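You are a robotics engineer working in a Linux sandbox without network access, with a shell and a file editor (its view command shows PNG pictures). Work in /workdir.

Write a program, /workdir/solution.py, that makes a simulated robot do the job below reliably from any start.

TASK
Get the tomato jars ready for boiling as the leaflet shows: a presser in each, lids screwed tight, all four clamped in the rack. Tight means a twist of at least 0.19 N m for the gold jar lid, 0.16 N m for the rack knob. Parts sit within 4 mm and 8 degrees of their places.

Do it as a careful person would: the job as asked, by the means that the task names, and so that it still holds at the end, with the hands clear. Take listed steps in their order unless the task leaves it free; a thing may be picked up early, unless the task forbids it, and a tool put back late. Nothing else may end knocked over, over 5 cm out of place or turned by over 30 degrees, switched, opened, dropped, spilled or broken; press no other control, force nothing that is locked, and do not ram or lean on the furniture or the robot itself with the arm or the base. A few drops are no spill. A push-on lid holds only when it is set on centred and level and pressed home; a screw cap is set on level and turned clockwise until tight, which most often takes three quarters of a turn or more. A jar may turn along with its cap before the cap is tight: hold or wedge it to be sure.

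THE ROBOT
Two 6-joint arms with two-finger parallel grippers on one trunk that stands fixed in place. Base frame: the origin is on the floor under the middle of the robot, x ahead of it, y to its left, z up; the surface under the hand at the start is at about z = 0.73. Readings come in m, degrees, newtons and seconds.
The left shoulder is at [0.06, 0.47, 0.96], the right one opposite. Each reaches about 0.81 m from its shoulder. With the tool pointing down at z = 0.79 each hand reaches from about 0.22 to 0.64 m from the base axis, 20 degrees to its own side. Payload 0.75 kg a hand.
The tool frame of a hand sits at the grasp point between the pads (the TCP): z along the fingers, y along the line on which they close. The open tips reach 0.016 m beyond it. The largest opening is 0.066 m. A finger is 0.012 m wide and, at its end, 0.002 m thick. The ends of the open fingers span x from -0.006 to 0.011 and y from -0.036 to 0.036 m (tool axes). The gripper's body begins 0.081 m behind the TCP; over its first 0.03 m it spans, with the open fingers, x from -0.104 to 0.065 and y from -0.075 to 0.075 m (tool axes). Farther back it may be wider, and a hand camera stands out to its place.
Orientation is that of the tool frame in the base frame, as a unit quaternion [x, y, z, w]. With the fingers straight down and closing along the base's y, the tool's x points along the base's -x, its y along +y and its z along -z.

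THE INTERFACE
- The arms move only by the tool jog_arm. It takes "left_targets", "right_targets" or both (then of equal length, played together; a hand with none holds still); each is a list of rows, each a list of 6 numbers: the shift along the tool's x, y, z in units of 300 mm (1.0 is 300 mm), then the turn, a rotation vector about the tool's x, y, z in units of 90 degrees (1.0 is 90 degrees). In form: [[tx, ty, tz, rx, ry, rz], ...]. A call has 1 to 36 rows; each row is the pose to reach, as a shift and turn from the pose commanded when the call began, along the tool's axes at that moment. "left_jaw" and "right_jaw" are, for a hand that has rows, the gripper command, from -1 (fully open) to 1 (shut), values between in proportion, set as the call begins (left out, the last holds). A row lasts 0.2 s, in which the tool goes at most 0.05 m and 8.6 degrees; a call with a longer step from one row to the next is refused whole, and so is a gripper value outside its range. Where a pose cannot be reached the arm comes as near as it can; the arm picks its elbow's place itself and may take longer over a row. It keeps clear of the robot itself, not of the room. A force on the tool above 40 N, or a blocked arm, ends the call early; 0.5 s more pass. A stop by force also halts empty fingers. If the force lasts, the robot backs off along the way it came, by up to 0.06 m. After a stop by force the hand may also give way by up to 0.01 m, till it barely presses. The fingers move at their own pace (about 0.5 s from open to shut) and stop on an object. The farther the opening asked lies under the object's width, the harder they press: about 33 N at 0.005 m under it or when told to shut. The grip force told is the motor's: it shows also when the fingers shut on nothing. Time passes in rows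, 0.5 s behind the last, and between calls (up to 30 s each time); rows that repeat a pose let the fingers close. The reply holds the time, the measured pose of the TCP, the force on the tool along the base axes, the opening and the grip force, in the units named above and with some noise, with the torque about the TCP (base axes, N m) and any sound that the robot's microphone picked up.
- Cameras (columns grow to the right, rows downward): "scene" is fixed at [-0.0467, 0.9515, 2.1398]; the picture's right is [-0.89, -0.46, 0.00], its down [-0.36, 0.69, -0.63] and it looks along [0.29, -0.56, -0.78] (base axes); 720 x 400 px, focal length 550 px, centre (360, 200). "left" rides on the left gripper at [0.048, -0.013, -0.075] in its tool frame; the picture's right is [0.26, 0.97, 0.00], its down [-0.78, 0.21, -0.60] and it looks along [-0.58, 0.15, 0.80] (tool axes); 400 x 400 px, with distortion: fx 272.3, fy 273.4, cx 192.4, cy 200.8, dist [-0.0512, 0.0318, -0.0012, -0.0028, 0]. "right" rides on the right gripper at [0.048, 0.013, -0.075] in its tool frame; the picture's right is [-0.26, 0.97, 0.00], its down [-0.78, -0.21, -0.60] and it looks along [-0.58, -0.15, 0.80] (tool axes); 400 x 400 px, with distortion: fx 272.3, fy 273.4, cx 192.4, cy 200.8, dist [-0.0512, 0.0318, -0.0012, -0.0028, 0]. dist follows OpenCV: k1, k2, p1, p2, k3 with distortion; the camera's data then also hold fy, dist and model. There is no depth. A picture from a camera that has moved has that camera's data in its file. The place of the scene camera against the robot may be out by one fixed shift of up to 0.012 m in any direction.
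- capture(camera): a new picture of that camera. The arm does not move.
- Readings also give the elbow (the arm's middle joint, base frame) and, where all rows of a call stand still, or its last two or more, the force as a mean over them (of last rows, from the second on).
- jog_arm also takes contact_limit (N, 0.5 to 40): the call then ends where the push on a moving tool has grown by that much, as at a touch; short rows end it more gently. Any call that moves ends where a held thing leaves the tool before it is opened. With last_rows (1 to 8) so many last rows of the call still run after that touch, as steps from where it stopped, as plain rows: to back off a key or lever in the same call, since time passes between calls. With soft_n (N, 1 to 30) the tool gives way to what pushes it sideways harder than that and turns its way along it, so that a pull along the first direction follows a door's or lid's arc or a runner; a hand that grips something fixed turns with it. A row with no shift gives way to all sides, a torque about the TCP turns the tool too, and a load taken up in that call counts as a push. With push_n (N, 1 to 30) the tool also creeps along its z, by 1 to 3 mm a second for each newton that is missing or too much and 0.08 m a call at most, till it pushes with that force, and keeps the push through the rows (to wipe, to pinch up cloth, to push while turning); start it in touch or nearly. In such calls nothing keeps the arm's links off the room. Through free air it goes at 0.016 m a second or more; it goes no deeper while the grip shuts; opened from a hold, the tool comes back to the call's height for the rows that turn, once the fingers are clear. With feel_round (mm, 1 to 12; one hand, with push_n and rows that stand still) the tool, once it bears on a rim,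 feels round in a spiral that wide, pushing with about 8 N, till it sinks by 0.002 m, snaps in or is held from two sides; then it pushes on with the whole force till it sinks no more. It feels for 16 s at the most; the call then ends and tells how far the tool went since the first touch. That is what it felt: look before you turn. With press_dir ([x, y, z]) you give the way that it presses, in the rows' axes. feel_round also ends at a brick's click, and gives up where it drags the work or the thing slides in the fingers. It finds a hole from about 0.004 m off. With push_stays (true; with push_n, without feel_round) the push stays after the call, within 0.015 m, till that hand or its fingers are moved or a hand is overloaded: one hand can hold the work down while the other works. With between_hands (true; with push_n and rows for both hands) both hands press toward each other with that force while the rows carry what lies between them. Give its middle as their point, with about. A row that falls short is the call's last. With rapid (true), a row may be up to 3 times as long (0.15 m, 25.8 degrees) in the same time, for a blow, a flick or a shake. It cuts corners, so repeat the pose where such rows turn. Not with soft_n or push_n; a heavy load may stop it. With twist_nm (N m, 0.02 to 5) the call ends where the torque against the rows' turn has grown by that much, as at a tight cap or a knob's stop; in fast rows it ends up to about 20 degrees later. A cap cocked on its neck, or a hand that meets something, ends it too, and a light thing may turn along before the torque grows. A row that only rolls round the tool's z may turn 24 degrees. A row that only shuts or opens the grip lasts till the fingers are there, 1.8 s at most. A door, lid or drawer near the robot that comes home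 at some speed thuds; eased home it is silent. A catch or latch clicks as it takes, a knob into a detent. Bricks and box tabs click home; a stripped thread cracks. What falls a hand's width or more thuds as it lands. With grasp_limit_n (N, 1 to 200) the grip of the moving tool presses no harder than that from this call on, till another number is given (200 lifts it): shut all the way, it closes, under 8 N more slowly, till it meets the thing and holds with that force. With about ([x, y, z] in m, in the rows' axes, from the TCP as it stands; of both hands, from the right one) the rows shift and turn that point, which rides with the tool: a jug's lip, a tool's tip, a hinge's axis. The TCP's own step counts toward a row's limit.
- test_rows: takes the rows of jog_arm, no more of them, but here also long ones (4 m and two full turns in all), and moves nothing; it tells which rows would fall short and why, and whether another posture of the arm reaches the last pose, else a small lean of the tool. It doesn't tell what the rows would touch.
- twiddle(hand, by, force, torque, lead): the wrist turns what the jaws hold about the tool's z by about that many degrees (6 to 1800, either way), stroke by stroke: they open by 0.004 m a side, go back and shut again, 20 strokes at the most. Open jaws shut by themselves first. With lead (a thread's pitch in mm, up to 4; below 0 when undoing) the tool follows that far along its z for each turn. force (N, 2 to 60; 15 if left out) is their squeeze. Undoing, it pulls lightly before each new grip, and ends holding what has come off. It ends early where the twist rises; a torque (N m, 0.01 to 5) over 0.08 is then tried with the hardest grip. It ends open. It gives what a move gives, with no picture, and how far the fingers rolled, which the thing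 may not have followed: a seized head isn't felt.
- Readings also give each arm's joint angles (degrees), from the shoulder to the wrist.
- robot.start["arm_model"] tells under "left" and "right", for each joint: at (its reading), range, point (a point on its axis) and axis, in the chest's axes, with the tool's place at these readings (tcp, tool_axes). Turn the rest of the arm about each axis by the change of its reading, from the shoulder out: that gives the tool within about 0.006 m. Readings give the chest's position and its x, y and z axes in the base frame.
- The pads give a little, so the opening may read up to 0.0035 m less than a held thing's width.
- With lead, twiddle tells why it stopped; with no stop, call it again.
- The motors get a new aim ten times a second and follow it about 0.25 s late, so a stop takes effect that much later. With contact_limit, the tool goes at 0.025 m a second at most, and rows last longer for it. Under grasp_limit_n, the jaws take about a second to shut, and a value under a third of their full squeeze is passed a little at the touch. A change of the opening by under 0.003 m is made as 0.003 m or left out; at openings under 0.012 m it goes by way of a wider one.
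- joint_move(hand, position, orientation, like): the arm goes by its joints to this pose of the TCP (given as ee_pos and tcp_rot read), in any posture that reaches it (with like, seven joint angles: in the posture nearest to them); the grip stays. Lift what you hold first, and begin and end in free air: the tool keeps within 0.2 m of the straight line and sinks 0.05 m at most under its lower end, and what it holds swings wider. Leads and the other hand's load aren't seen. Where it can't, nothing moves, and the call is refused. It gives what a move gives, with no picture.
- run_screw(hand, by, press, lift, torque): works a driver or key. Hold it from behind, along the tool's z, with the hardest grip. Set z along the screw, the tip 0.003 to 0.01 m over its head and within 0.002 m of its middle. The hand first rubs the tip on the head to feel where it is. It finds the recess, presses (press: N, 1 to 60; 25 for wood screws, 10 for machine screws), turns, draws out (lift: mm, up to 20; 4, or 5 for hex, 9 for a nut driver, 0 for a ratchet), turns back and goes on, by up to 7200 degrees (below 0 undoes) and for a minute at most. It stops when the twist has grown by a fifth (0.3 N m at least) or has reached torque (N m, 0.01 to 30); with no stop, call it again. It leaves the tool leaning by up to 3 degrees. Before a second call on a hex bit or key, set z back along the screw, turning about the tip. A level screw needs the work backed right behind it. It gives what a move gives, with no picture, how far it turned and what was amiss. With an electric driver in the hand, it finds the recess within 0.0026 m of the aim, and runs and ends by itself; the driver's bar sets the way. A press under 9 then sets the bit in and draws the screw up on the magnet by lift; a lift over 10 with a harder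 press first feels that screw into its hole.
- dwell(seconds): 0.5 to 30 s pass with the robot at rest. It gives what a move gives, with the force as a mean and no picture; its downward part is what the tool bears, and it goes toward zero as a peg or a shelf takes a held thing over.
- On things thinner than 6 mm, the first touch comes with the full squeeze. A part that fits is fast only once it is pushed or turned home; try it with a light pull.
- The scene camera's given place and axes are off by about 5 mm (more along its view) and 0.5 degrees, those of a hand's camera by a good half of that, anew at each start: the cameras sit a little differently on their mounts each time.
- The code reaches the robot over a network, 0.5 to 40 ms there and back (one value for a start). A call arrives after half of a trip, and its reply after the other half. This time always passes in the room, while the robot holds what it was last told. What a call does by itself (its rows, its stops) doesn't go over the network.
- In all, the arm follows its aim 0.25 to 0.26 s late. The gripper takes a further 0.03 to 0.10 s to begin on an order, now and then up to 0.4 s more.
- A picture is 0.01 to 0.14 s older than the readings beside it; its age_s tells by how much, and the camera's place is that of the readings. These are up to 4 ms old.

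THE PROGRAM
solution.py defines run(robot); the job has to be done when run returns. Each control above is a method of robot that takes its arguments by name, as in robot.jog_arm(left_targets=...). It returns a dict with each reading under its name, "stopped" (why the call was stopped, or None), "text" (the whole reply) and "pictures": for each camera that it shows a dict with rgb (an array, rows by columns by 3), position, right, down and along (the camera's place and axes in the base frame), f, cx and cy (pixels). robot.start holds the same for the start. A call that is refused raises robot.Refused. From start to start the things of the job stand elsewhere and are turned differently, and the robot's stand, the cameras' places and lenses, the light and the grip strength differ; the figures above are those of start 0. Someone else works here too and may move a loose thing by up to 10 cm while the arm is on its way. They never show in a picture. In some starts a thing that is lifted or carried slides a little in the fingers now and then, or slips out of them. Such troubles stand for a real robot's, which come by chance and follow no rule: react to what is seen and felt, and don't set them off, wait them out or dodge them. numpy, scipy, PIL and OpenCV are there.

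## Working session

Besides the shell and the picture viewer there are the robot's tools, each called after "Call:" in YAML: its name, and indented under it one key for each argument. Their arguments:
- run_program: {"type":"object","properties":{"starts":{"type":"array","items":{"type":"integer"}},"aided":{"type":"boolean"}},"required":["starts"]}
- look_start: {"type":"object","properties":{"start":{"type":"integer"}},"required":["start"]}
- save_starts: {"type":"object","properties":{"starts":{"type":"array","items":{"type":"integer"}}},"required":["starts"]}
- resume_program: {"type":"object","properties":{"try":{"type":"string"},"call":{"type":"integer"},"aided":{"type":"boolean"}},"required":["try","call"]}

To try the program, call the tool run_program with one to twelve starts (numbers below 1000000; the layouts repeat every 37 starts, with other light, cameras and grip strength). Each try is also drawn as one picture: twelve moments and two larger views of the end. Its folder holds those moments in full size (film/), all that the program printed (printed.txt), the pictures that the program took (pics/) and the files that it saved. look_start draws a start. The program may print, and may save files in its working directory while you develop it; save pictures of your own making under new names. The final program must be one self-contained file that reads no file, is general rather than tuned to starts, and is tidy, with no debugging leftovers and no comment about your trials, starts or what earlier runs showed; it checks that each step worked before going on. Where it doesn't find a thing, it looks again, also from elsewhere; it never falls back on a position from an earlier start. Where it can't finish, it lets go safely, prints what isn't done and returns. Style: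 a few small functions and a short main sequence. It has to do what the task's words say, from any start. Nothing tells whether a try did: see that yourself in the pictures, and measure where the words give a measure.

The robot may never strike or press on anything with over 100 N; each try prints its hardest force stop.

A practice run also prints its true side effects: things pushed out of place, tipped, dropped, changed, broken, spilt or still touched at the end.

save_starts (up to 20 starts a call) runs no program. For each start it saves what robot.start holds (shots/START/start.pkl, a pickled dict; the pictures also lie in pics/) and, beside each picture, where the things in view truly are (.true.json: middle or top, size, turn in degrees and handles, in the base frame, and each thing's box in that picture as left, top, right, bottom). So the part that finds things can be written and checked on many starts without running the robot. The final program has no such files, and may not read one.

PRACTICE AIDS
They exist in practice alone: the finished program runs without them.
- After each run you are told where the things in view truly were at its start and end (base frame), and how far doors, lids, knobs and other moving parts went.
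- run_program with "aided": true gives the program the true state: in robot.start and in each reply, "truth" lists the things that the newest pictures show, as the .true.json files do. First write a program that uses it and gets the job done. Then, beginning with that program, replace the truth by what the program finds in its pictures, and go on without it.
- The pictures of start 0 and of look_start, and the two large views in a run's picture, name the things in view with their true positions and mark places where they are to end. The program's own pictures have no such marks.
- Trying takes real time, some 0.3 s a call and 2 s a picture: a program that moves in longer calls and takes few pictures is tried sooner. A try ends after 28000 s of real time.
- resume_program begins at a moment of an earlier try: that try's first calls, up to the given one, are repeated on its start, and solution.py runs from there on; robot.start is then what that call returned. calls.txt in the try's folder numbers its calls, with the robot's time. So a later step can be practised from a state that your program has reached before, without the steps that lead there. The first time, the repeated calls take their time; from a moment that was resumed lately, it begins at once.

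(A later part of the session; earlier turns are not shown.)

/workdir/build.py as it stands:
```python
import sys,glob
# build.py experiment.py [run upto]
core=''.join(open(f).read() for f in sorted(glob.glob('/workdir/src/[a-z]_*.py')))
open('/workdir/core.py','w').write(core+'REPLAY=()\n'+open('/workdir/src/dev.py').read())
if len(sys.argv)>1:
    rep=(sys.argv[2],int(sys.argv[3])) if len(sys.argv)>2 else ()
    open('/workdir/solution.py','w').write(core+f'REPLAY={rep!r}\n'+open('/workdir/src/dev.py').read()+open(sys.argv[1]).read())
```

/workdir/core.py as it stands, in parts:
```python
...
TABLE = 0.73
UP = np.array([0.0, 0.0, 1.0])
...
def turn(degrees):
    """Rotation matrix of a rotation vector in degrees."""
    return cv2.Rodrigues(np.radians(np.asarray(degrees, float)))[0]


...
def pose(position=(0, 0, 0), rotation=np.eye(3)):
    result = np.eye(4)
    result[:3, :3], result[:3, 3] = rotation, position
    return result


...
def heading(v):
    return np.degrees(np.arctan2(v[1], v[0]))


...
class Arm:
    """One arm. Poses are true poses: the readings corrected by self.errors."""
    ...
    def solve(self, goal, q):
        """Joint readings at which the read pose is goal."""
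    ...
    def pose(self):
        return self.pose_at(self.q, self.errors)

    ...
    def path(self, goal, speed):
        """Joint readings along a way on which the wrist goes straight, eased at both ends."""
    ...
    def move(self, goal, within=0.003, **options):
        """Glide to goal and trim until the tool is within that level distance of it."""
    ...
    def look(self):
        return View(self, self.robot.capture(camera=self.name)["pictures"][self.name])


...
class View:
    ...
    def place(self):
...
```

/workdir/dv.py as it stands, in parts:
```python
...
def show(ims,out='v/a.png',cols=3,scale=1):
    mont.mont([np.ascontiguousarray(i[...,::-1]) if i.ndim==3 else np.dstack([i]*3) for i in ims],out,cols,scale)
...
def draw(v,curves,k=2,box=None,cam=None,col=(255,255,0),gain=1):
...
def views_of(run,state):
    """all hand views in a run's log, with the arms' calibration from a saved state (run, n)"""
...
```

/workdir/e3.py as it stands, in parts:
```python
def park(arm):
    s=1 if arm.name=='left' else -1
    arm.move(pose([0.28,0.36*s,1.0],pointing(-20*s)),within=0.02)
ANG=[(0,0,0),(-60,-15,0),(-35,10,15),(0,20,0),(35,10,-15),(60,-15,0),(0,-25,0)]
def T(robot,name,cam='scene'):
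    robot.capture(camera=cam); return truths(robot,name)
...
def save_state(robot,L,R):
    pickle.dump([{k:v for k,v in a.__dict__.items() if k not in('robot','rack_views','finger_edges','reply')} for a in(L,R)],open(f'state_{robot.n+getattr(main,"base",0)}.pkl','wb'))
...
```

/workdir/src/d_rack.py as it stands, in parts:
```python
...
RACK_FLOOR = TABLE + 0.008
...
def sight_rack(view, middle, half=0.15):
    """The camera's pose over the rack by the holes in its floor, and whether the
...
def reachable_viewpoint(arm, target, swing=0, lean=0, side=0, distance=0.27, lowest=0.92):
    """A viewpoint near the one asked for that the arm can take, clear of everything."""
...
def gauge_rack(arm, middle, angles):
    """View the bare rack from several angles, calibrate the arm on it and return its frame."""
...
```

Call:
resume_program:
  try: "019_start0"
  call: 490
  aided: true

```text
start 0: the program ran to its end; ended at 879 s after 58 calls; force stops 0; side effects: boil jar2 is still touched; boil lid3 is still touched; picture: runs/023_start0/film.png
truly, at the start (base frame, m): boiling rack middle [0.456, -0.041, 0.794], turned -93.0 degrees; small tomato jar middle [0.481, 0.145, 0.779], turned -45.0 degrees; jar presser middle [0.402, 0.113, 0.746], turned -90.0 degrees; small tomato jar middle [0.591, 0.274, 0.779], turned 78.0 degrees; jar presser middle [0.309, 0.285, 0.738], turned 3.0 degrees; small tomato jar middle [0.634, 0.146, 0.779], turned 171.0 degrees; jar presser middle [0.386, 0.323, 0.746], turned -42.0 degrees; small tomato jar middle [0.488, 0.314, 0.779], turned -77.0 degrees; jar presser middle [0.275, 0.18, 0.738], turned -7.0 degrees; clamp plate middle [0.595, -0.251, 0.748], turned -92.0 degrees; gold jar lid middle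 [0.403, -0.304, 0.744], turned 41.0 degrees; gold jar lid middle [0.252, -0.263, 0.736], turned 178.0 degrees; gold jar lid middle [0.56, -0.375, 0.744], turned 90.0 degrees; gold jar lid middle [0.489, -0.306, 0.744], turned -92.0 degrees; rack knob middle [0.468, -0.21, 0.748], turned -93.0 degrees; tomato jar board middle [0.515, 0.215, 0.734], turned -90.0 degrees
truly, at the end (base frame, m): boiling rack middle [0.282, -0.005, 0.794], turned -93.0 degrees; small tomato jar middle [0.234, -0.05, 0.778], turned 98.0 degrees; small tomato jar middle [0.35, -0.02, 0.955], turned -22.0 degrees; small tomato jar middle [0.326, -0.053, 0.778], turned -138.0 degrees; jar presser middle [0.352, -0.022, 0.984], turned 166.0 degrees; clamp plate middle [0.595, -0.251, 0.748], turned -92.0 degrees; gold jar lid middle [0.326, -0.053, 0.815], turned -149.0 degrees; gold jar lid middle [0.234, -0.05, 0.815], turned -104.0 degrees; gold jar lid middle [0.33, 0.036, 0.815], turned -163.0 degrees; gold jar lid middle [0.35, -0.021, 0.991], turned -61.0 degrees; rack knob middle [0.468, -0.21, 0.748], turned -93.0 degrees; tomato jar board middle [0.515, 0.215, 0.734], turned -90.0 degrees; jar lid board middle [0.514, -0.302, 0.734], turned -92.0 degrees; tomato jar leaflet middle [0.787, -0.054, 0.863], turned -90.0 degrees
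4 grip [240.27  45.83 823.48] gap 55.2 33.5 F [1.77, 3.07, 3.82] T [-0.09, 0.04, 0.07] []
6 air [360.16 -29.69 999.98] gap 55.2 33.0 F [-14.8, -17.7, -9.2] T [0.1, -0.05, -0.17] []
[ 53.8   38.86  42.64   4.6   98.91 -59.  ]
('rel', 39.0, 15.0, [0.36, -0.031, 0.955], 1)
[ 31.73  27.7  118.29 115.7   69.5   31.6 ]
11 hold [360.61 -23.28 932.03] gap 66.0 0.0 F [-6.0, 7.0, 3.4] T [-0.07, -0.13, -0.14] []
13 held [360.63 -24.01 932.02] gap 55.6 32.6 F [-4.48, 6.17, 3.57] T [0.04, -0.05, -0.22] []
14 R [ 360.65  -30.23 1000.07] gap 55.2 32.9 F [-13.05, -16.49, -8.33] T [0.06, 0.05, -0.09] []
-54.1 0.22 [-7.2, -11.5, -4.9] 0.0552 rel 34.0 15.0 [0.361, -0.031, 0.955] 1 []
-48.0 0.21 [-2.5, -4.0, -1.3] 0.0552 rel 28.0 15.0 [0.361, -0.031, 0.955] 1 []
-42.1 0.2 [-3.7, -4.6, -2.7] 0.0552 rel 22.0 15.0 [0.361, -0.031, 0.955] 1 []
-36.0 0.18 [-10.7, -15.3, -9.1] 0.0552 rel 16.0 15.0 [0.361, -0.031, 0.955] 1 []
-29.9 0.18 [-11.3, -15.5, -8.2] 0.0552 rel 10.0 15.0 [0.361, -0.031, 0.955] 1 []
-24.0 0.17 [-12.0, -16.0, -8.8] 0.0552 rel 4.0 15.0 [0.361, -0.032, 0.955] 1 []
-17.9 0.2 [-13.8, -18.3, -8.8] 0.0552 rel 358.0 15.0 [0.361, -0.032, 0.955] 1 []
-11.9 0.09 [7.6, 9.2, 4.4] 0.0552 rel 352.0 15.0 [0.361, -0.031, 0.954] 1 []
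-5.9 0.25 [-8.6, -12.1, -7.7] 0.0552 rel 346.0 15.0 [0.361, -0.031, 0.954] 1 []
-0.2 0.35 [-10.7, -14.8, -9.4] 0.0552 rel 340.0 15.0 [0.36, -0.031, 0.954] 1 []
5.6 0.39 [-5.5, -7.3, -4.5] 0.055 rel 334.0 15.0 [0.36, -0.031, 0.954] 1 []
11.4 0.5 [-5.4, -8.9, -5.3] 0.055 rel 329.0 15.0 [0.361, -0.031, 0.954] 1 []
18.0 0.23 [5.8, 7.5, 2.3] 0.054 rel 329.0 15.0 [0.361, -0.031, 0.954] 1 []
23.6 0.45 [-3.6, -5.5, -4.3] 0.0536 rel 326.0 15.0 [0.36, -0.031, 0.954] 1 []
29.3 0.65 [8.8, 9.9, 5.1] 0.0534 rel 322.0 14.0 [0.36, -0.031, 0.954] 1 []
34.5 0.97 [-8.0, -11.6, -7.8] 0.0536 rel 321.0 11.0 [0.357, -0.031, 0.953] 1 []
40.0 1.41 [9.1, 10.5, 4.7] 0.0536 rel 321.0 7.0 [0.356, -0.029, 0.953] 0 []
47.2 0.73 [-9.9, -14.1, -8.4] 0.0538 rel 321.0 0.0 [0.354, -0.028, 0.954] 1 []
52.9 0.91 [-9.3, -14.5, -8.5] 0.0538 rel 322.0 -6.0 [0.353, -0.026, 0.954] 1 []
58.5 1.09 [-0.3, 0.4, -2.0] 0.0538 rel 321.0 -11.0 [0.353, -0.024, 0.954] 1 []
64.5 0.99 [-9.4, -12.4, -9.9] 0.0538 rel 322.0 -17.0 [0.351, -0.022, 0.954] 1 []
70.4 1.02 [-12.0, -15.7, -10.8] 0.0538 rel 321.0 -22.0 [0.35, -0.02, 0.955] 1 []
```

```bash
cd /workdir && cat >> src/d_rack.py <<'EOF'


def agree(arms, racks):
    """Turn each arm's frame about its waist so that both see the rack at the same place."""
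    levers = [np.cross(UP, rack[:3, 3] - arm.shoulder)[:2] for arm, rack in zip(arms, racks)]
    angles = np.linalg.solve(np.c_[levers[0], -levers[1]], (racks[1] - racks[0])[:2, 3])
    for arm, angle in zip(arms, angles):
        rotation = turn(UP * np.degrees(angle))
        arm.frame = pose(arm.shoulder - rotation @ arm.shoulder, rotation) @ arm.frame
    return np.degrees(angles)
EOF
cat e3.py > e9.py && cat >> e9.py <<'EOF'
def find_rack(arm):
    for x,y in[(0.48,0),(0.48,0.12),(0.48,-0.12),(0.36,0),(0.6,0)]:
        aim=np.array([x,y,RACK_FLOOR])
        arm.move(reachable_viewpoint(arm,aim,distance=0.36),within=0.02);v=arm.look()
        over,sure=sight_rack(v,aim,0.25)
        print('lookout',x,y,over is not None,sure)
        if over is not None: return (v.camera@np.linalg.inv(over))[:3,3]*[1,1,0]+[0,0,RACK_FLOOR]
def main(robot):
    L,R=Arm(robot,'left'),Arm(robot,'right')
    park(L);park(R);racks=[]
    for A in(L,R):
        racks.append(gauge_rack(A,find_rack(A),ANG));print(A.errors);park(A)
    print('agree',agree((L,R),racks))
    t=T(robot,'boiling rack')[0];things=robot.truth
    for A,r in zip((L,R),racks):
        r=A.frame@r;print(r[:3,3]*1000,heading(r[:3,0]),t['centre'],t['yaw'])
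    save_state(robot,L,R);print('state',robot.n)
    for A,s,names in((L,1,('small tomato jar','jar presser')),(R,-1,('gold jar lid','clamp plate','rack knob'))):
        seen={}
        for x,y in[(0.32,0.15),(0.5,0.15),(0.68,0.15),(0.68,0.4),(0.5,0.4),(0.32,0.4)]:
            A.move(reachable_viewpoint(A,np.array([x,y*s,TABLE]),lean=-10,distance=0.36),within=0.02);A.look()
            for t in robot.truth:
                if t['name'] in names: seen[t['name'],tuple(t['centre'])]=t
        print(A.name,len(seen),robot.n)
        for t in seen.values():
            for swing,lean in((-30,-10),(30,15)):
                A.move(reachable_viewpoint(A,np.array(t['centre']),swing,lean,distance=0.15,lowest=0.885),within=0.02);A.look()
        park(A)
EOF
python build.py e9.py
```

```text
(no output)
```

Call:
run_program:
  starts: [1,3,5,6,8,12,17,23]
  aided: true

```text
start 1: the program ran to its end; ended at 235 s after 125 calls; force stops 0; side effects: none; picture: runs/024_start1/film.png
truly, at the start (base frame, m): boiling rack middle [0.517, -0.003, 0.794], turned -92.0 degrees; small tomato jar middle [0.525, 0.18, 0.779], turned -90.0 degrees; jar presser middle [0.454, 0.229, 0.746], turned -73.0 degrees; small tomato jar middle [0.613, 0.165, 0.779], turned 124.0 degrees; jar presser middle [0.335, 0.232, 0.738], turned 27.0 degrees; small tomato jar middle [0.603, 0.303, 0.779], turned -25.0 degrees; jar presser middle [0.44, 0.317, 0.746], turned 72.0 degrees; small tomato jar middle [0.689, 0.309, 0.779], turned 174.0 degrees; jar presser middle [0.334, 0.37, 0.738], turned -146.0 degrees; clamp plate middle [0.644, -0.2, 0.748], turned -90.0 degrees; gold jar lid middle [0.455, -0.17, 0.744], turned -90.0 degrees; gold jar lid middle [0.431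, -0.333, 0.744], turned -139.0 degrees; gold jar lid middle [0.633, -0.331, 0.744], turned -10.0 degrees; gold jar lid middle [0.535, -0.234, 0.744], turned 19.0 degrees; rack knob middle [0.515, -0.34, 0.748], turned -90.0 degrees; tomato jar board middle [0.565, 0.265, 0.734], turned -90.0 degrees
truly, at the end (base frame, m): boiling rack middle [0.517, -0.003, 0.794], turned -92.0 degrees; small tomato jar middle [0.525, 0.18, 0.779], turned -90.0 degrees; jar presser middle [0.454, 0.229, 0.746], turned -73.0 degrees; small tomato jar middle [0.613, 0.165, 0.779], turned 124.0 degrees; jar presser middle [0.335, 0.232, 0.738], turned 27.0 degrees; small tomato jar middle [0.603, 0.303, 0.779], turned -25.0 degrees; jar presser middle [0.44, 0.317, 0.746], turned 72.0 degrees; small tomato jar middle [0.689, 0.309, 0.779], turned 174.0 degrees; jar presser middle [0.334, 0.37, 0.738], turned -146.0 degrees; clamp plate middle [0.644, -0.2, 0.748], turned -90.0 degrees; gold jar lid middle [0.455, -0.17, 0.744], turned -90.0 degrees; gold jar lid middle [0.431, -0.333, 0.744], turned -139.0 degrees; gold jar lid middle [0.633, -0.331, 0.744], turned -10.0 degrees; gold jar lid middle [0.535, -0.234, 0.744], turned 19.0 degrees; rack knob middle [0.515, -0.34, 0.748], turned -90.0 degrees; tomato jar board middle [0.565, 0.265, 0.734], turned -90.0 degrees
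lookout 0.48 0 True True
[ 0.01 -0.12 -0.09  3.54  1.09  2.87  2.04  0.98  1.39 -0.1  -0.44  0.12  0.77 -0.06  0.06]
lookout 0.48 0 True True
[ 0.01  0.21  0.11 -0.    0.38 -1.55  3.23  2.03 -1.5  -0.04 -0.39 -0.16  3.91  0.17 -0.03]
agree [ 1.28 -0.03]
[514.74  -3.55 738.  ] -2.303111745243191 [0.517, -0.003, 0.794] -92.0
[514.86  -3.67 738.  ] -2.196708101648091 [0.517, -0.003, 0.794] -92.0
state 37
left 8 49
right 6 100

start 3: the program ran to its end; ended at 229 s after 119 calls; force stops 0; side effects: none; picture: runs/024_start3/film.png
truly, at the start (base frame, m): boiling rack middle [0.462, 0.016, 0.794], turned -1.0 degrees; small tomato jar middle [0.475, 0.18, 0.779], turned -90.0 degrees; jar presser middle [0.652, 0.282, 0.746], turned -6.0 degrees; small tomato jar middle [0.558, 0.244, 0.779], turned -118.0 degrees; jar presser middle [0.402, 0.231, 0.746], turned -90.0 degrees; small tomato jar middle [0.6, 0.351, 0.779], turned 93.0 degrees; jar presser middle [0.367, 0.325, 0.744], turned -138.0 degrees; small tomato jar middle [0.51, 0.365, 0.779], turned 144.0 degrees; jar presser middle [0.32, 0.233, 0.738], turned 6.0 degrees; clamp plate middle [0.594, -0.2, 0.748], turned -90.0 degrees; gold jar lid middle [0.405, -0.17, 0.744], turned -90.0 degrees; gold jar lid middle [0.386, -0.332, 0.744], turned 69.0 degrees; gold jar lid middle [0.487, -0.17, 0.744], turned -90.0 degrees; gold jar lid middle [0.595, -0.328, 0.744], turned 126.0 degrees; rack knob middle [0.465, -0.34, 0.748], turned -90.0 degrees; tomato jar board middle [0.515, 0.265, 0.734], turned -90.0 degrees
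truly, at the end (base frame, m): boiling rack middle [0.462, 0.016, 0.794], turned -1.0 degrees; small tomato jar middle [0.475, 0.18, 0.779], turned -90.0 degrees; jar presser middle [0.652, 0.282, 0.746], turned -6.0 degrees; small tomato jar middle [0.558, 0.244, 0.779], turned -118.0 degrees; jar presser middle [0.402, 0.231, 0.746], turned -90.0 degrees; small tomato jar middle [0.6, 0.351, 0.779], turned 93.0 degrees; jar presser middle [0.367, 0.325, 0.744], turned -138.0 degrees; small tomato jar middle [0.51, 0.365, 0.779], turned 144.0 degrees; jar presser middle [0.32, 0.233, 0.738], turned 6.0 degrees; clamp plate middle [0.594, -0.2, 0.748], turned -90.0 degrees; gold jar lid middle [0.405, -0.17, 0.744], turned -90.0 degrees; gold jar lid middle [0.386, -0.332, 0.744], turned 69.0 degrees; gold jar lid middle [0.487, -0.17, 0.744], turned -90.0 degrees; gold jar lid middle [0.595, -0.328, 0.744], turned 126.0 degrees; rack knob middle [0.465, -0.34, 0.748], turned -90.0 degrees; tomato jar board middle [0.515, 0.265, 0.734], turned -90.0 degrees
lookout 0.48 0 True True
[-0.    0.36 -0.04 -0.04 -0.73 -1.99  5.74 -1.43 -4.13 -0.01  0.13  0.09  1.91  0.16 -0.45]
lookout 0.48 0 True True
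[ 0.   -0.38 -0.01  2.73  0.27  1.07 -1.98  2.11  1.67 -0.08 -0.19  0.28  0.41  0.14  0.43]
agree [ 0.04 -1.06]
[464.13  16.4  738.  ] -1.0055658506902643 [0.462, 0.016, 0.794] -1.0
[464.06  16.32 738.  ] -1.0541804693854449 [0.462, 0.016, 0.794] -1.0
state 37
left 8 49
right 6 94

start 5: the program ran to its end; ended at 231 s after 119 calls; force stops 0; side effects: none; picture: runs/024_start5/film.png
truly, at the start (base frame, m): boiling rack middle [0.51, -0.093, 0.794], turned -92.0 degrees; small tomato jar middle [0.634, 0.257, 0.779], turned -9.0 degrees; jar presser middle [0.547, 0.082, 0.746], turned -174.0 degrees; small tomato jar middle [0.553, 0.166, 0.779], turned 77.0 degrees; small tomato jar middle [0.671, 0.098, 0.779], turned -11.0 degrees; jar presser middle [0.452, 0.199, 0.746], turned -90.0 degrees; small tomato jar middle [0.409, 0.123, 0.776], turned -125.0 degrees; jar presser middle [0.429, 0.281, 0.746], turned 174.0 degrees; clamp plate middle [0.641, -0.335, 0.748], turned 89.0 degrees; gold jar lid middle [0.455, -0.27, 0.744], turned -90.0 degrees; gold jar lid middle [0.404, -0.392, 0.741], turned -52.0 degrees; gold jar lid middle [0.537, -0.27, 0.744], turned -90.0 degrees; gold jar lid middle [0.583, -0.451, 0.744], turned 94.0 degrees; rack knob middle [0.515, -0.44, 0.748], turned -90.0 degrees; jar lid board middle [0.565, -0.355, 0.734], turned -90.0 degrees
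truly, at the end (base frame, m): boiling rack middle [0.51, -0.093, 0.794], turned -92.0 degrees; small tomato jar middle [0.634, 0.257, 0.779], turned -9.0 degrees; small tomato jar middle [0.553, 0.166, 0.779], turned 77.0 degrees; jar presser middle [0.353, 0.283, 0.738], turned 161.0 degrees; small tomato jar middle [0.671, 0.098, 0.779], turned -11.0 degrees; jar presser middle [0.452, 0.199, 0.746], turned -90.0 degrees; small tomato jar middle [0.409, 0.123, 0.776], turned -125.0 degrees; jar presser middle [0.429, 0.281, 0.746], turned 174.0 degrees; clamp plate middle [0.641, -0.335, 0.748], turned 89.0 degrees; gold jar lid middle [0.455, -0.27, 0.744], turned -90.0 degrees; gold jar lid middle [0.404, -0.392, 0.741], turned -52.0 degrees; gold jar lid middle [0.537, -0.27, 0.744], turned -90.0 degrees; gold jar lid middle [0.583, -0.451, 0.744], turned 94.0 degrees; rack knob middle [0.515, -0.44, 0.748], turned -90.0 degrees; jar lid board middle [0.565, -0.355, 0.734], turned -90.0 degrees; tomato jar board middle [0.565, 0.165, 0.734], turned -90.0 degrees
lookout 0.48 0 True False
[ 0.   -0.09  0.03 -1.5   0.31  1.67  0.83  3.16 -0.95  0.16  0.01 -0.07  0.62  0.06  0.17]
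lookout 0.48 0 True True
[ 0.01 -0.26  0.11 -1.22  0.88 -1.74  1.85 -0.36  1.79 -0.15 -0.26  0.03  1.29  0.2   0.49]
agree [-0.66  0.51]
[507.17 -93.42 738.  ] -2.371974967419005 [0.51, -0.093, 0.794] -92.0
[507.19 -93.48 738.  ] -1.8553090395233007 [0.51, -0.093, 0.794] -92.0
state 37
left 8 49
right 6 94

start 6: the program ran to its end; ended at 232 s after 119 calls; force stops 0; side effects: none; picture: runs/024_start6/film.png
truly, at the start (base frame, m): boiling rack middle [0.441, -0.101, 0.794], turned -92.0 degrees; small tomato jar middle [0.476, 0.084, 0.779], turned -90.0 degrees; jar presser middle [0.369, 0.068, 0.745], turned -48.0 degrees; small tomato jar middle [0.484, 0.226, 0.779], turned -103.0 degrees; jar presser middle [0.291, 0.276, 0.738], turned -161.0 degrees; small tomato jar middle [0.559, 0.121, 0.779], turned -49.0 degrees; jar presser middle [0.324, 0.154, 0.738], turned -100.0 degrees; small tomato jar middle [0.598, 0.255, 0.779], turned -137.0 degrees; jar presser middle [0.404, 0.271, 0.746], turned -90.0 degrees; clamp plate middle [0.594, -0.3, 0.748], turned -90.0 degrees; gold jar lid middle [0.405, -0.27, 0.744], turned -90.0 degrees; gold jar lid middle [0.45, -0.373, 0.744], turned 114.0 degrees; gold jar lid middle [0.487, -0.27, 0.744], turned -90.0 degrees; gold jar lid middle [0.556, -0.426, 0.744], turned -76.0 degrees; rack knob middle [0.465, -0.44, 0.748], turned -90.0 degrees; tomato jar board middle [0.516, 0.169, 0.734], turned -90.0 degrees
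truly, at the end (base frame, m): boiling rack middle [0.441, -0.101, 0.794], turned -92.0 degrees; small tomato jar middle [0.476, 0.084, 0.779], turned -90.0 degrees; jar presser middle [0.369, 0.068, 0.745], turned -48.0 degrees; small tomato jar middle [0.484, 0.226, 0.779], turned -103.0 degrees; jar presser middle [0.291, 0.276, 0.738], turned -161.0 degrees; small tomato jar middle [0.559, 0.121, 0.779], turned -49.0 degrees; jar presser middle [0.324, 0.154, 0.738], turned -100.0 degrees; small tomato jar middle [0.598, 0.255, 0.779], turned -137.0 degrees; jar presser middle [0.404, 0.271, 0.746], turned -90.0 degrees; clamp plate middle [0.594, -0.3, 0.748], turned -90.0 degrees; gold jar lid middle [0.405, -0.27, 0.744], turned -90.0 degrees; gold jar lid middle [0.45, -0.373, 0.744], turned 114.0 degrees; gold jar lid middle [0.487, -0.27, 0.744], turned -90.0 degrees; gold jar lid middle [0.556, -0.426, 0.744], turned -76.0 degrees; rack knob middle [0.465, -0.44, 0.748], turned -90.0 degrees; jar lid board middle [0.515, -0.355, 0.734], turned -90.0 degrees
lookout 0.48 0 True False
[ 0.01 -0.04 -0.24 -1.06  2.05 -0.02 -1.31 -0.36  2.06  0.14 -0.27 -0.02  0.83 -0.05  0.37]
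lookout 0.48 0 True True
[-0.06 -0.19  0.18  3.6   0.98  1.27  5.59 -0.89 -2.21 -0.2  -0.37 -0.04  0.19 -0.13  0.05]
agree [-0.13 -1.28]
[438.   -98.74 738.  ] -1.321457048502166 [0.441, -0.101, 0.794] -92.0
[437.91 -98.83 738.  ] -1.537931338620855 [0.441, -0.101, 0.794] -92.0
state 37
left 8 49
right 6 94

start 8: the program ran to its end; ended at 229 s after 119 calls; force stops 0; side effects: none; picture: runs/024_start8/film.png
truly, at the start (base frame, m): boiling rack middle [0.533, -0.042, 0.794], turned -90.0 degrees; small tomato jar middle [0.613, 0.315, 0.779], turned -84.0 degrees; jar presser middle [0.533, 0.172, 0.746], turned 95.0 degrees; small tomato jar middle [0.521, 0.256, 0.779], turned -105.0 degrees; jar presser middle [0.35, 0.316, 0.738], turned -38.0 degrees; small tomato jar middle [0.603, 0.199, 0.779], turned 95.0 degrees; jar presser middle [0.439, 0.218, 0.746], turned 94.0 degrees; small tomato jar middle [0.694, 0.284, 0.779], turned 177.0 degrees; clamp plate middle [0.65, -0.276, 0.748], turned -94.0 degrees; gold jar lid middle [0.463, -0.234, 0.744], turned -94.0 degrees; gold jar lid middle [0.421, -0.333, 0.743], turned -171.0 degrees; gold jar lid middle [0.589, -0.417, 0.744], turned -56.0 degrees; gold jar lid middle [0.538, -0.32, 0.744], turned 41.0 degrees; rack knob middle [0.516, -0.399, 0.748], turned -6.0 degrees; jar lid board middle [0.567, -0.326, 0.734], turned -94.0 degrees
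truly, at the end (base frame, m): boiling rack middle [0.533, -0.042, 0.794], turned -90.0 degrees; small tomato jar middle [0.613, 0.315, 0.779], turned -84.0 degrees; jar presser middle [0.533, 0.172, 0.746], turned 95.0 degrees; small tomato jar middle [0.521, 0.256, 0.779], turned -105.0 degrees; jar presser middle [0.35, 0.316, 0.738], turned -38.0 degrees; small tomato jar middle [0.603, 0.199, 0.779], turned 95.0 degrees; jar presser middle [0.439, 0.218, 0.746], turned 94.0 degrees; small tomato jar middle [0.694, 0.284, 0.779], turned 177.0 degrees; jar presser middle [0.345, 0.207, 0.738], turned -28.0 degrees; clamp plate middle [0.65, -0.276, 0.748], turned -94.0 degrees; gold jar lid middle [0.463, -0.234, 0.744], turned -94.0 degrees; gold jar lid middle [0.421, -0.333, 0.743], turned -171.0 degrees; gold jar lid middle [0.589, -0.417, 0.744], turned -56.0 degrees; gold jar lid middle [0.538, -0.32, 0.744], turned 41.0 degrees; rack knob middle [0.516, -0.399, 0.748], turned -6.0 degrees; jar lid board middle [0.567, -0.326, 0.734], turned -94.0 degrees
lookout 0.48 0 True True
[-0.    0.08 -0.44 -5.27 -2.78  1.99  4.31 -3.08  1.09 -0.12 -0.15  0.1  -2.1   0.22  0.31]
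lookout 0.48 0 True True
[-0.02 -0.7  -0.18  0.73 -0.17 -3.43 -2.06 -0.88 -1.59  0.1  -0.39  0.24 -2.63  0.13  0.77]
agree [-2.29 -0.57]
[539.16 -43.96 738.  ] -0.9558057235130939 [0.533, -0.042, 0.794] -90.0
[539.53 -44.38 738.  ] -0.3567412151433408 [0.533, -0.042, 0.794] -90.0
state 37
left 8 49
right 6 94

start 12: the program ran to its end; ended at 232 s after 125 calls; force stops 0; side effects: none; picture: runs/024_start12/film.png
truly, at the start (base frame, m): boiling rack middle [0.48, 0.005, 0.794], turned -90.0 degrees; small tomato jar middle [0.475, 0.18, 0.779], turned -90.0 degrees; jar presser middle [0.402, 0.163, 0.746], turned -90.0 degrees; small tomato jar middle [0.67, 0.277, 0.776], turned -9.0 degrees; jar presser middle [0.377, 0.255, 0.746], turned -179.0 degrees; small tomato jar middle [0.591, 0.159, 0.779], turned -108.0 degrees; jar presser middle [0.298, 0.256, 0.738], turned 97.0 degrees; small tomato jar middle [0.527, 0.319, 0.779], turned -146.0 degrees; jar presser middle [0.28, 0.381, 0.738], turned -6.0 degrees; clamp plate middle [0.594, -0.2, 0.748], turned -90.0 degrees; gold jar lid middle [0.383, -0.364, 0.743], turned 41.0 degrees; gold jar lid middle [0.361, -0.253, 0.742], turned 4.0 degrees; gold jar lid middle [0.487, -0.17, 0.744], turned -90.0 degrees; gold jar lid middle [0.542, -0.38, 0.744], turned -172.0 degrees; rack knob middle [0.465, -0.34, 0.748], turned -90.0 degrees; jar lid board middle [0.515, -0.255, 0.734], turned -90.0 degrees
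truly, at the end (base frame, m): boiling rack middle [0.48, 0.005, 0.794], turned -90.0 degrees; small tomato jar middle [0.475, 0.18, 0.779], turned -90.0 degrees; jar presser middle [0.402, 0.163, 0.746], turned -90.0 degrees; small tomato jar middle [0.67, 0.277, 0.776], turned -9.0 degrees; jar presser middle [0.377, 0.255, 0.746], turned -179.0 degrees; small tomato jar middle [0.591, 0.159, 0.779], turned -108.0 degrees; jar presser middle [0.298, 0.256, 0.738], turned 97.0 degrees; small tomato jar middle [0.527, 0.319, 0.779], turned -146.0 degrees; jar presser middle [0.28, 0.381, 0.738], turned -6.0 degrees; clamp plate middle [0.594, -0.2, 0.748], turned -90.0 degrees; gold jar lid middle [0.383, -0.364, 0.743], turned 41.0 degrees; gold jar lid middle [0.361, -0.253, 0.742], turned 4.0 degrees; gold jar lid middle [0.487, -0.17, 0.744], turned -90.0 degrees; gold jar lid middle [0.542, -0.38, 0.744], turned -172.0 degrees; rack knob middle [0.465, -0.34, 0.748], turned -90.0 degrees; tomato jar board middle [0.515, 0.265, 0.734], turned -90.0 degrees
lookout 0.48 0 True True
[ 0.02  0.05 -0.    2.91 -0.19 -3.28  3.9   0.32 -0.58 -0.33 -0.23  0.23  3.46 -0.26 -0.03]
lookout 0.48 0 True True
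[-0.01 -0.06  0.63  1.46  0.12 -1.86  5.47  2.18 -5.33  0.13 -0.07  0.14  4.4   0.2  -0.22]
agree [ 0.72 -0.83]
[478.81   2.24 738.  ] -0.25693777820391406 [0.48, 0.005, 0.794] -90.0
[478.8    2.16 738.  ] -0.30702008735965713 [0.48, 0.005, 0.794] -90.0
state 37
left 8 49
right 6 100

start 17: the program ran to its end; ended at 231 s after 119 calls; force stops 0; side effects: none; picture: runs/024_start17/film.png
truly, at the start (base frame, m): boiling rack middle [0.487, 0.004, 0.794], turned -95.0 degrees; small tomato jar middle [0.357, 0.161, 0.776], turned 91.0 degrees; jar presser middle [0.665, 0.265, 0.744], turned -117.0 degrees; small tomato jar middle [0.475, 0.347, 0.779], turned -2.0 degrees; jar presser middle [0.402, 0.231, 0.746], turned -90.0 degrees; small tomato jar middle [0.569, 0.247, 0.779], turned 120.0 degrees; jar presser middle [0.324, 0.238, 0.738], turned 101.0 degrees; small tomato jar middle [0.591, 0.347, 0.779], turned 141.0 degrees; jar presser middle [0.371, 0.358, 0.746], turned -77.0 degrees; clamp plate middle [0.594, -0.2, 0.748], turned -90.0 degrees; gold jar lid middle [0.406, -0.196, 0.744], turned 95.0 degrees; gold jar lid middle [0.372, -0.319, 0.744], turned 36.0 degrees; gold jar lid middle [0.487, -0.17, 0.744], turned -90.0 degrees; gold jar lid middle [0.59, -0.348, 0.744], turned -159.0 degrees; jar lid board middle [0.515, -0.255, 0.734], turned -90.0 degrees; tomato jar board middle [0.515, 0.265, 0.734], turned -90.0 degrees
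truly, at the end (base frame, m): boiling rack middle [0.487, 0.004, 0.794], turned -95.0 degrees; small tomato jar middle [0.357, 0.161, 0.776], turned 91.0 degrees; jar presser middle [0.665, 0.265, 0.744], turned -117.0 degrees; small tomato jar middle [0.475, 0.347, 0.779], turned -2.0 degrees; jar presser middle [0.402, 0.231, 0.746], turned -90.0 degrees; small tomato jar middle [0.569, 0.247, 0.779], turned 120.0 degrees; jar presser middle [0.324, 0.238, 0.738], turned 101.0 degrees; small tomato jar middle [0.591, 0.347, 0.779], turned 141.0 degrees; jar presser middle [0.371, 0.358, 0.746], turned -77.0 degrees; clamp plate middle [0.594, -0.2, 0.748], turned -90.0 degrees; gold jar lid middle [0.406, -0.196, 0.744], turned 95.0 degrees; gold jar lid middle [0.372, -0.319, 0.744], turned 36.0 degrees; gold jar lid middle [0.487, -0.17, 0.744], turned -90.0 degrees; gold jar lid middle [0.59, -0.348, 0.744], turned -159.0 degrees; rack knob middle [0.467, -0.305, 0.748], turned 142.0 degrees; tomato jar board middle [0.515, 0.265, 0.734], turned -90.0 degrees
lookout 0.48 0 True True
[-0.   -0.13  0.05 -3.06  0.27  2.81  2.03  0.46  1.53 -0.21 -0.07 -0.22 -1.29  0.2   0.2 ]
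lookout 0.48 0 True True
[ 0.01 -0.15  0.12  1.68 -0.23 -0.9  -1.21 -1.37  1.95 -0.16 -0.11 -0.16  1.8   0.16  0.08]
agree [-1.01 -0.32]
[486.15   6.1  738.  ] -4.70106850028493 [0.487, 0.004, 0.794] -95.0
[486.21   6.02 738.  ] -4.439196776260219 [0.487, 0.004, 0.794] -95.0
state 37
left 8 49
right 6 94

start 23: the program ran to its end; ended at 235 s after 125 calls; force stops 0; side effects: none; picture: runs/024_start23/film.png
truly, at the start (base frame, m): boiling rack middle [0.542, 0.004, 0.794], turned 0.0 degrees; small tomato jar middle [0.493, 0.17, 0.779], turned 177.0 degrees; jar presser middle [0.371, 0.17, 0.745], turned 98.0 degrees; small tomato jar middle [0.538, 0.294, 0.779], turned 49.0 degrees; jar presser middle [0.341, 0.239, 0.738], turned -22.0 degrees; small tomato jar middle [0.59, 0.166, 0.779], turned 113.0 degrees; jar presser middle [0.384, 0.36, 0.746], turned 81.0 degrees; small tomato jar middle [0.636, 0.318, 0.779], turned 72.0 degrees; jar presser middle [0.305, 0.328, 0.738], turned 44.0 degrees; clamp plate middle [0.594, -0.2, 0.748], turned -90.0 degrees; gold jar lid middle [0.405, -0.17, 0.744], turned -90.0 degrees; gold jar lid middle [0.363, -0.311, 0.742], turned 122.0 degrees; gold jar lid middle [0.487, -0.17, 0.744], turned -90.0 degrees; gold jar lid middle [0.587, -0.334, 0.744], turned 145.0 degrees; rack knob middle [0.465, -0.34, 0.748], turned -90.0 degrees; tomato jar board middle [0.515, 0.264, 0.734], turned -90.0 degrees
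truly, at the end (base frame, m): boiling rack middle [0.542, 0.004, 0.794], turned 0.0 degrees; small tomato jar middle [0.493, 0.17, 0.779], turned 177.0 degrees; jar presser middle [0.371, 0.17, 0.745], turned 98.0 degrees; small tomato jar middle [0.538, 0.294, 0.779], turned 49.0 degrees; jar presser middle [0.341, 0.239, 0.738], turned -22.0 degrees; small tomato jar middle [0.59, 0.166, 0.779], turned 113.0 degrees; jar presser middle [0.384, 0.36, 0.746], turned 81.0 degrees; small tomato jar middle [0.636, 0.318, 0.779], turned 72.0 degrees; jar presser middle [0.305, 0.328, 0.738], turned 44.0 degrees; clamp plate middle [0.594, -0.2, 0.748], turned -90.0 degrees; gold jar lid middle [0.405, -0.17, 0.744], turned -90.0 degrees; gold jar lid middle [0.363, -0.311, 0.742], turned 122.0 degrees; gold jar lid middle [0.487, -0.17, 0.744], turned -90.0 degrees; gold jar lid middle [0.587, -0.334, 0.744], turned 145.0 degrees; rack knob middle [0.465, -0.34, 0.748], turned -90.0 degrees; tomato jar board middle [0.515, 0.264, 0.734], turned -90.0 degrees
lookout 0.48 0 True True
[ 0.    0.11 -0.61 -0.78  0.52  0.27  6.32 -1.21 -3.07 -0.11  0.3  -0.42 -0.62  0.11  0.19]
lookout 0.48 0 True True
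[ 0.03 -0.26 -0.73  3.16 -2.41 -2.03  0.48  2.61  1.2   0.2   0.09 -0.15  1.25  0.27  0.82]
agree [ 0.75 -0.34]
[551.98  12.89 738.  ] 0.7113765041653257 [0.542, 0.004, 0.794] 0.0
[552.01  12.85 738.  ] 0.39209667080767086 [0.542, 0.004, 0.794] 0.0
state 37
left 8 49
right 6 100
```

```bash
cd /workdir && cat > /tmp/p.py <<'EOF'
import sys;sys.path.insert(0,'/workdir')
from dv import *
ims=[]
for s in(1,3,5,6,8,12,17,23):
    r=f'024_start{s}';V=views_of(r,(r,37));K=[k for k in V if k>37]
    l=[k for k in K if V[k].arm.name=='left'][:6];rr=[k for k in K if V[k].arm.name=='right'][:6]
    ims+=[V[l[1]].rgb,V[l[4]].rgb,V[rr[1]].rgb]
show(ims,cols=6,scale=0.8)
EOF
python /tmp/p.py
```

```text
(no output)
```

View /workdir/v/a.png

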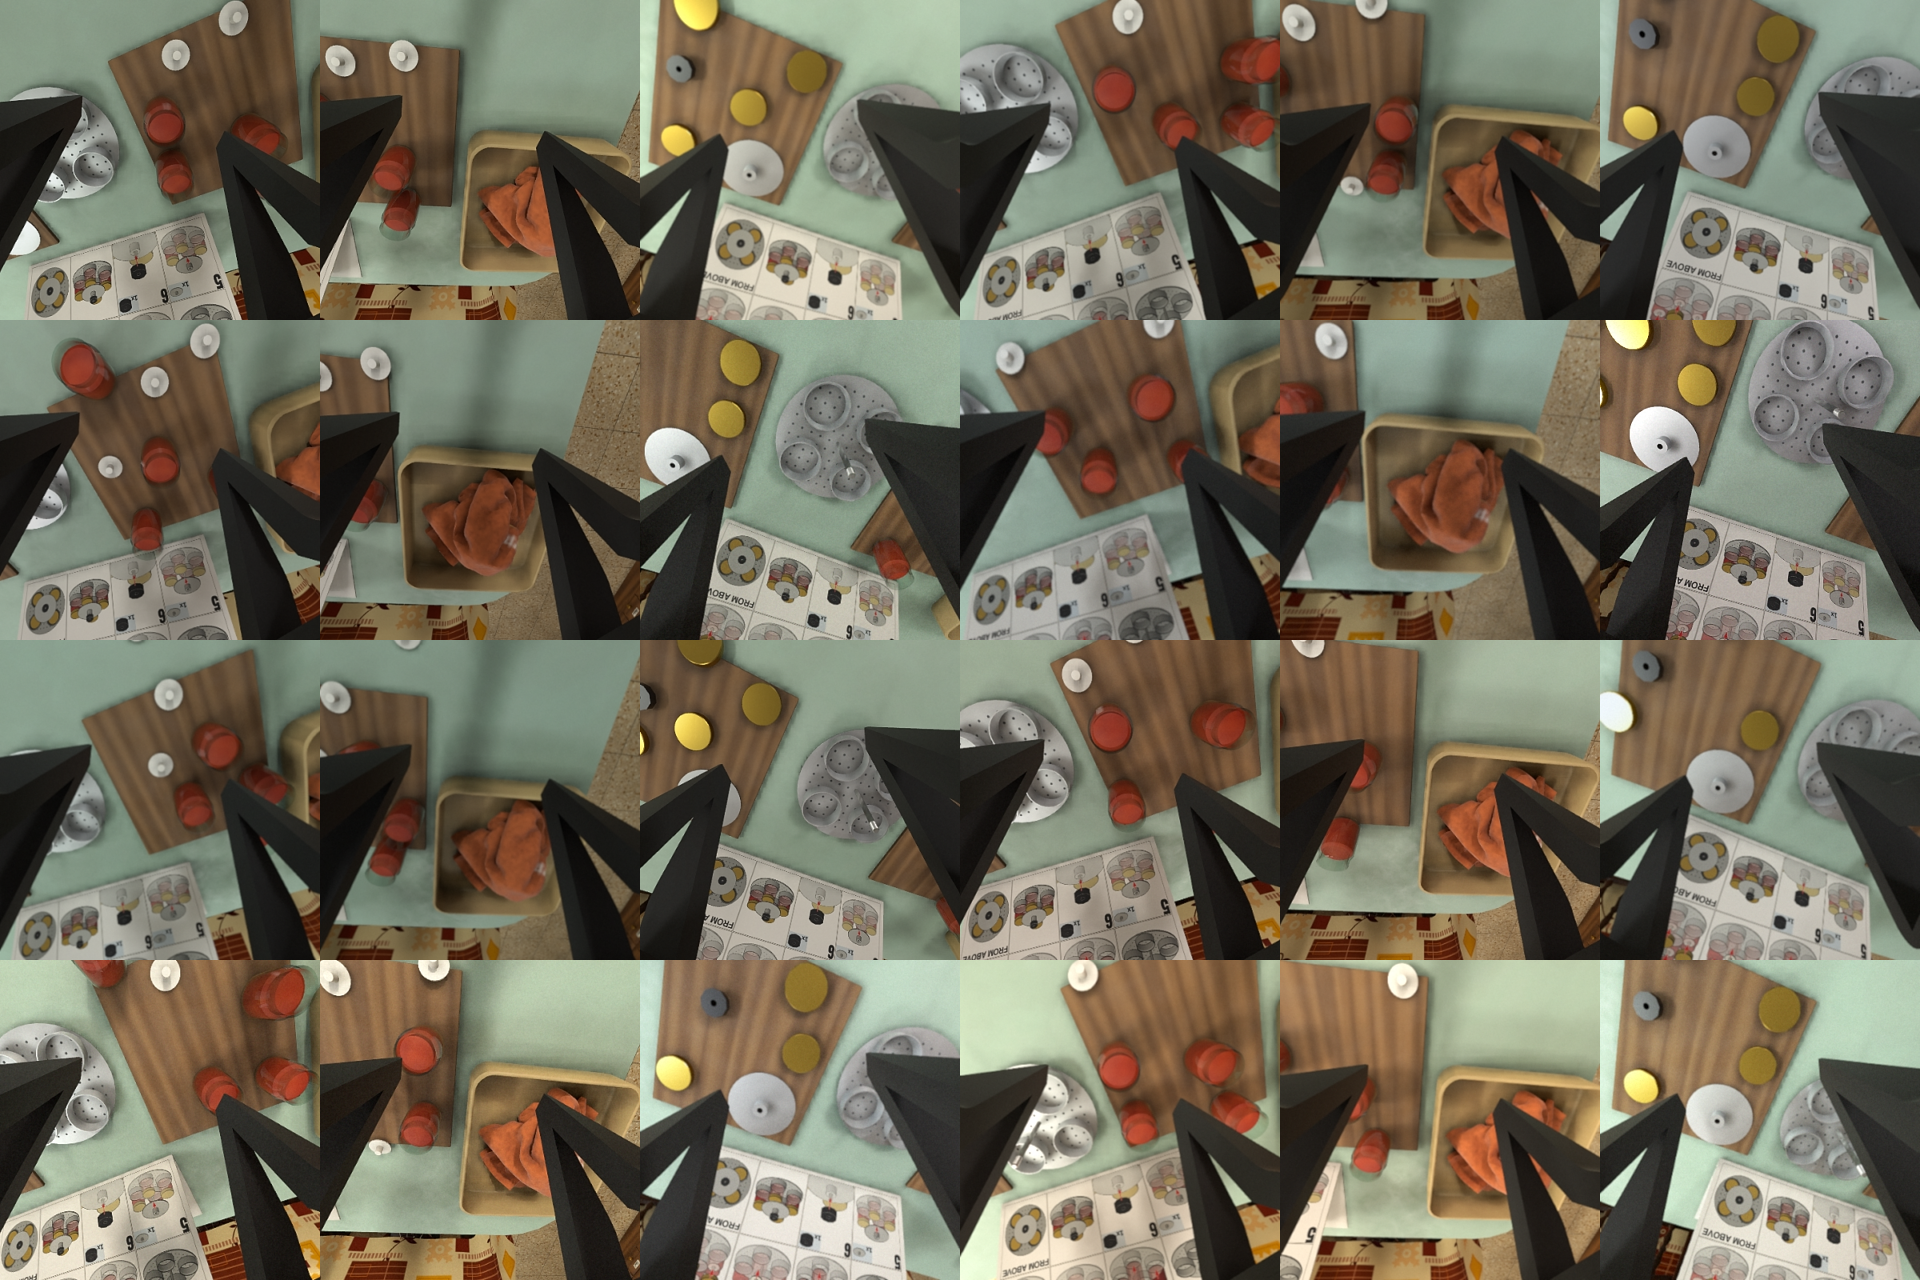

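```bash
cd /workdir && cat > data.py <<'EOF'
from dv import *
import os
NAMES={'small tomato jar':'jar','jar presser':'presser','gold jar lid':'lid','clamp plate':'plate','rack knob':'knob'}
def load(s):
    r=f'024_start{s}';V=views_of(r,(r,37));K=[k for k in V if k>37];D={}
    for name in('left','right'):
        vs=[V[k] for k in K if V[k].arm.name==name];seen={}
        for v in vs[:6]:
            for t in v.truth:
                if NAMES.get(t['name']) in(('jar','presser') if name=='left' else('lid','plate','knob')): seen[t['name'],tuple(t['centre'])]=t
        D[name]=vs[:6];D.setdefault('things',[]).extend((NAMES[t['name']],t,vs[6+2*i:8+2*i]) for i,t in enumerate(seen.values()))
    D['gauge']=[V[k] for k in V if k<=37]
    return D
STARTS=(1,3,5,6,8,12,17,23)
EOF
cat > /tmp/p.py <<'EOF'
import sys;sys.path.insert(0,'/workdir')
from data import *
ims=[]
for s in(1,5,12,17):
    T=[x for x in load(s)['things'] if x[0]=='jar'];T.sort(key=lambda x:-x[1]['tilt'])
    for k,t,vs in T[:2]:
        for v in vs: ims.append(draw(v,[],k=3,box=(t['centre'],70),gain=1.3))
show(ims,cols=4)
EOF
python /tmp/p.py
```

```text
(no output)
```

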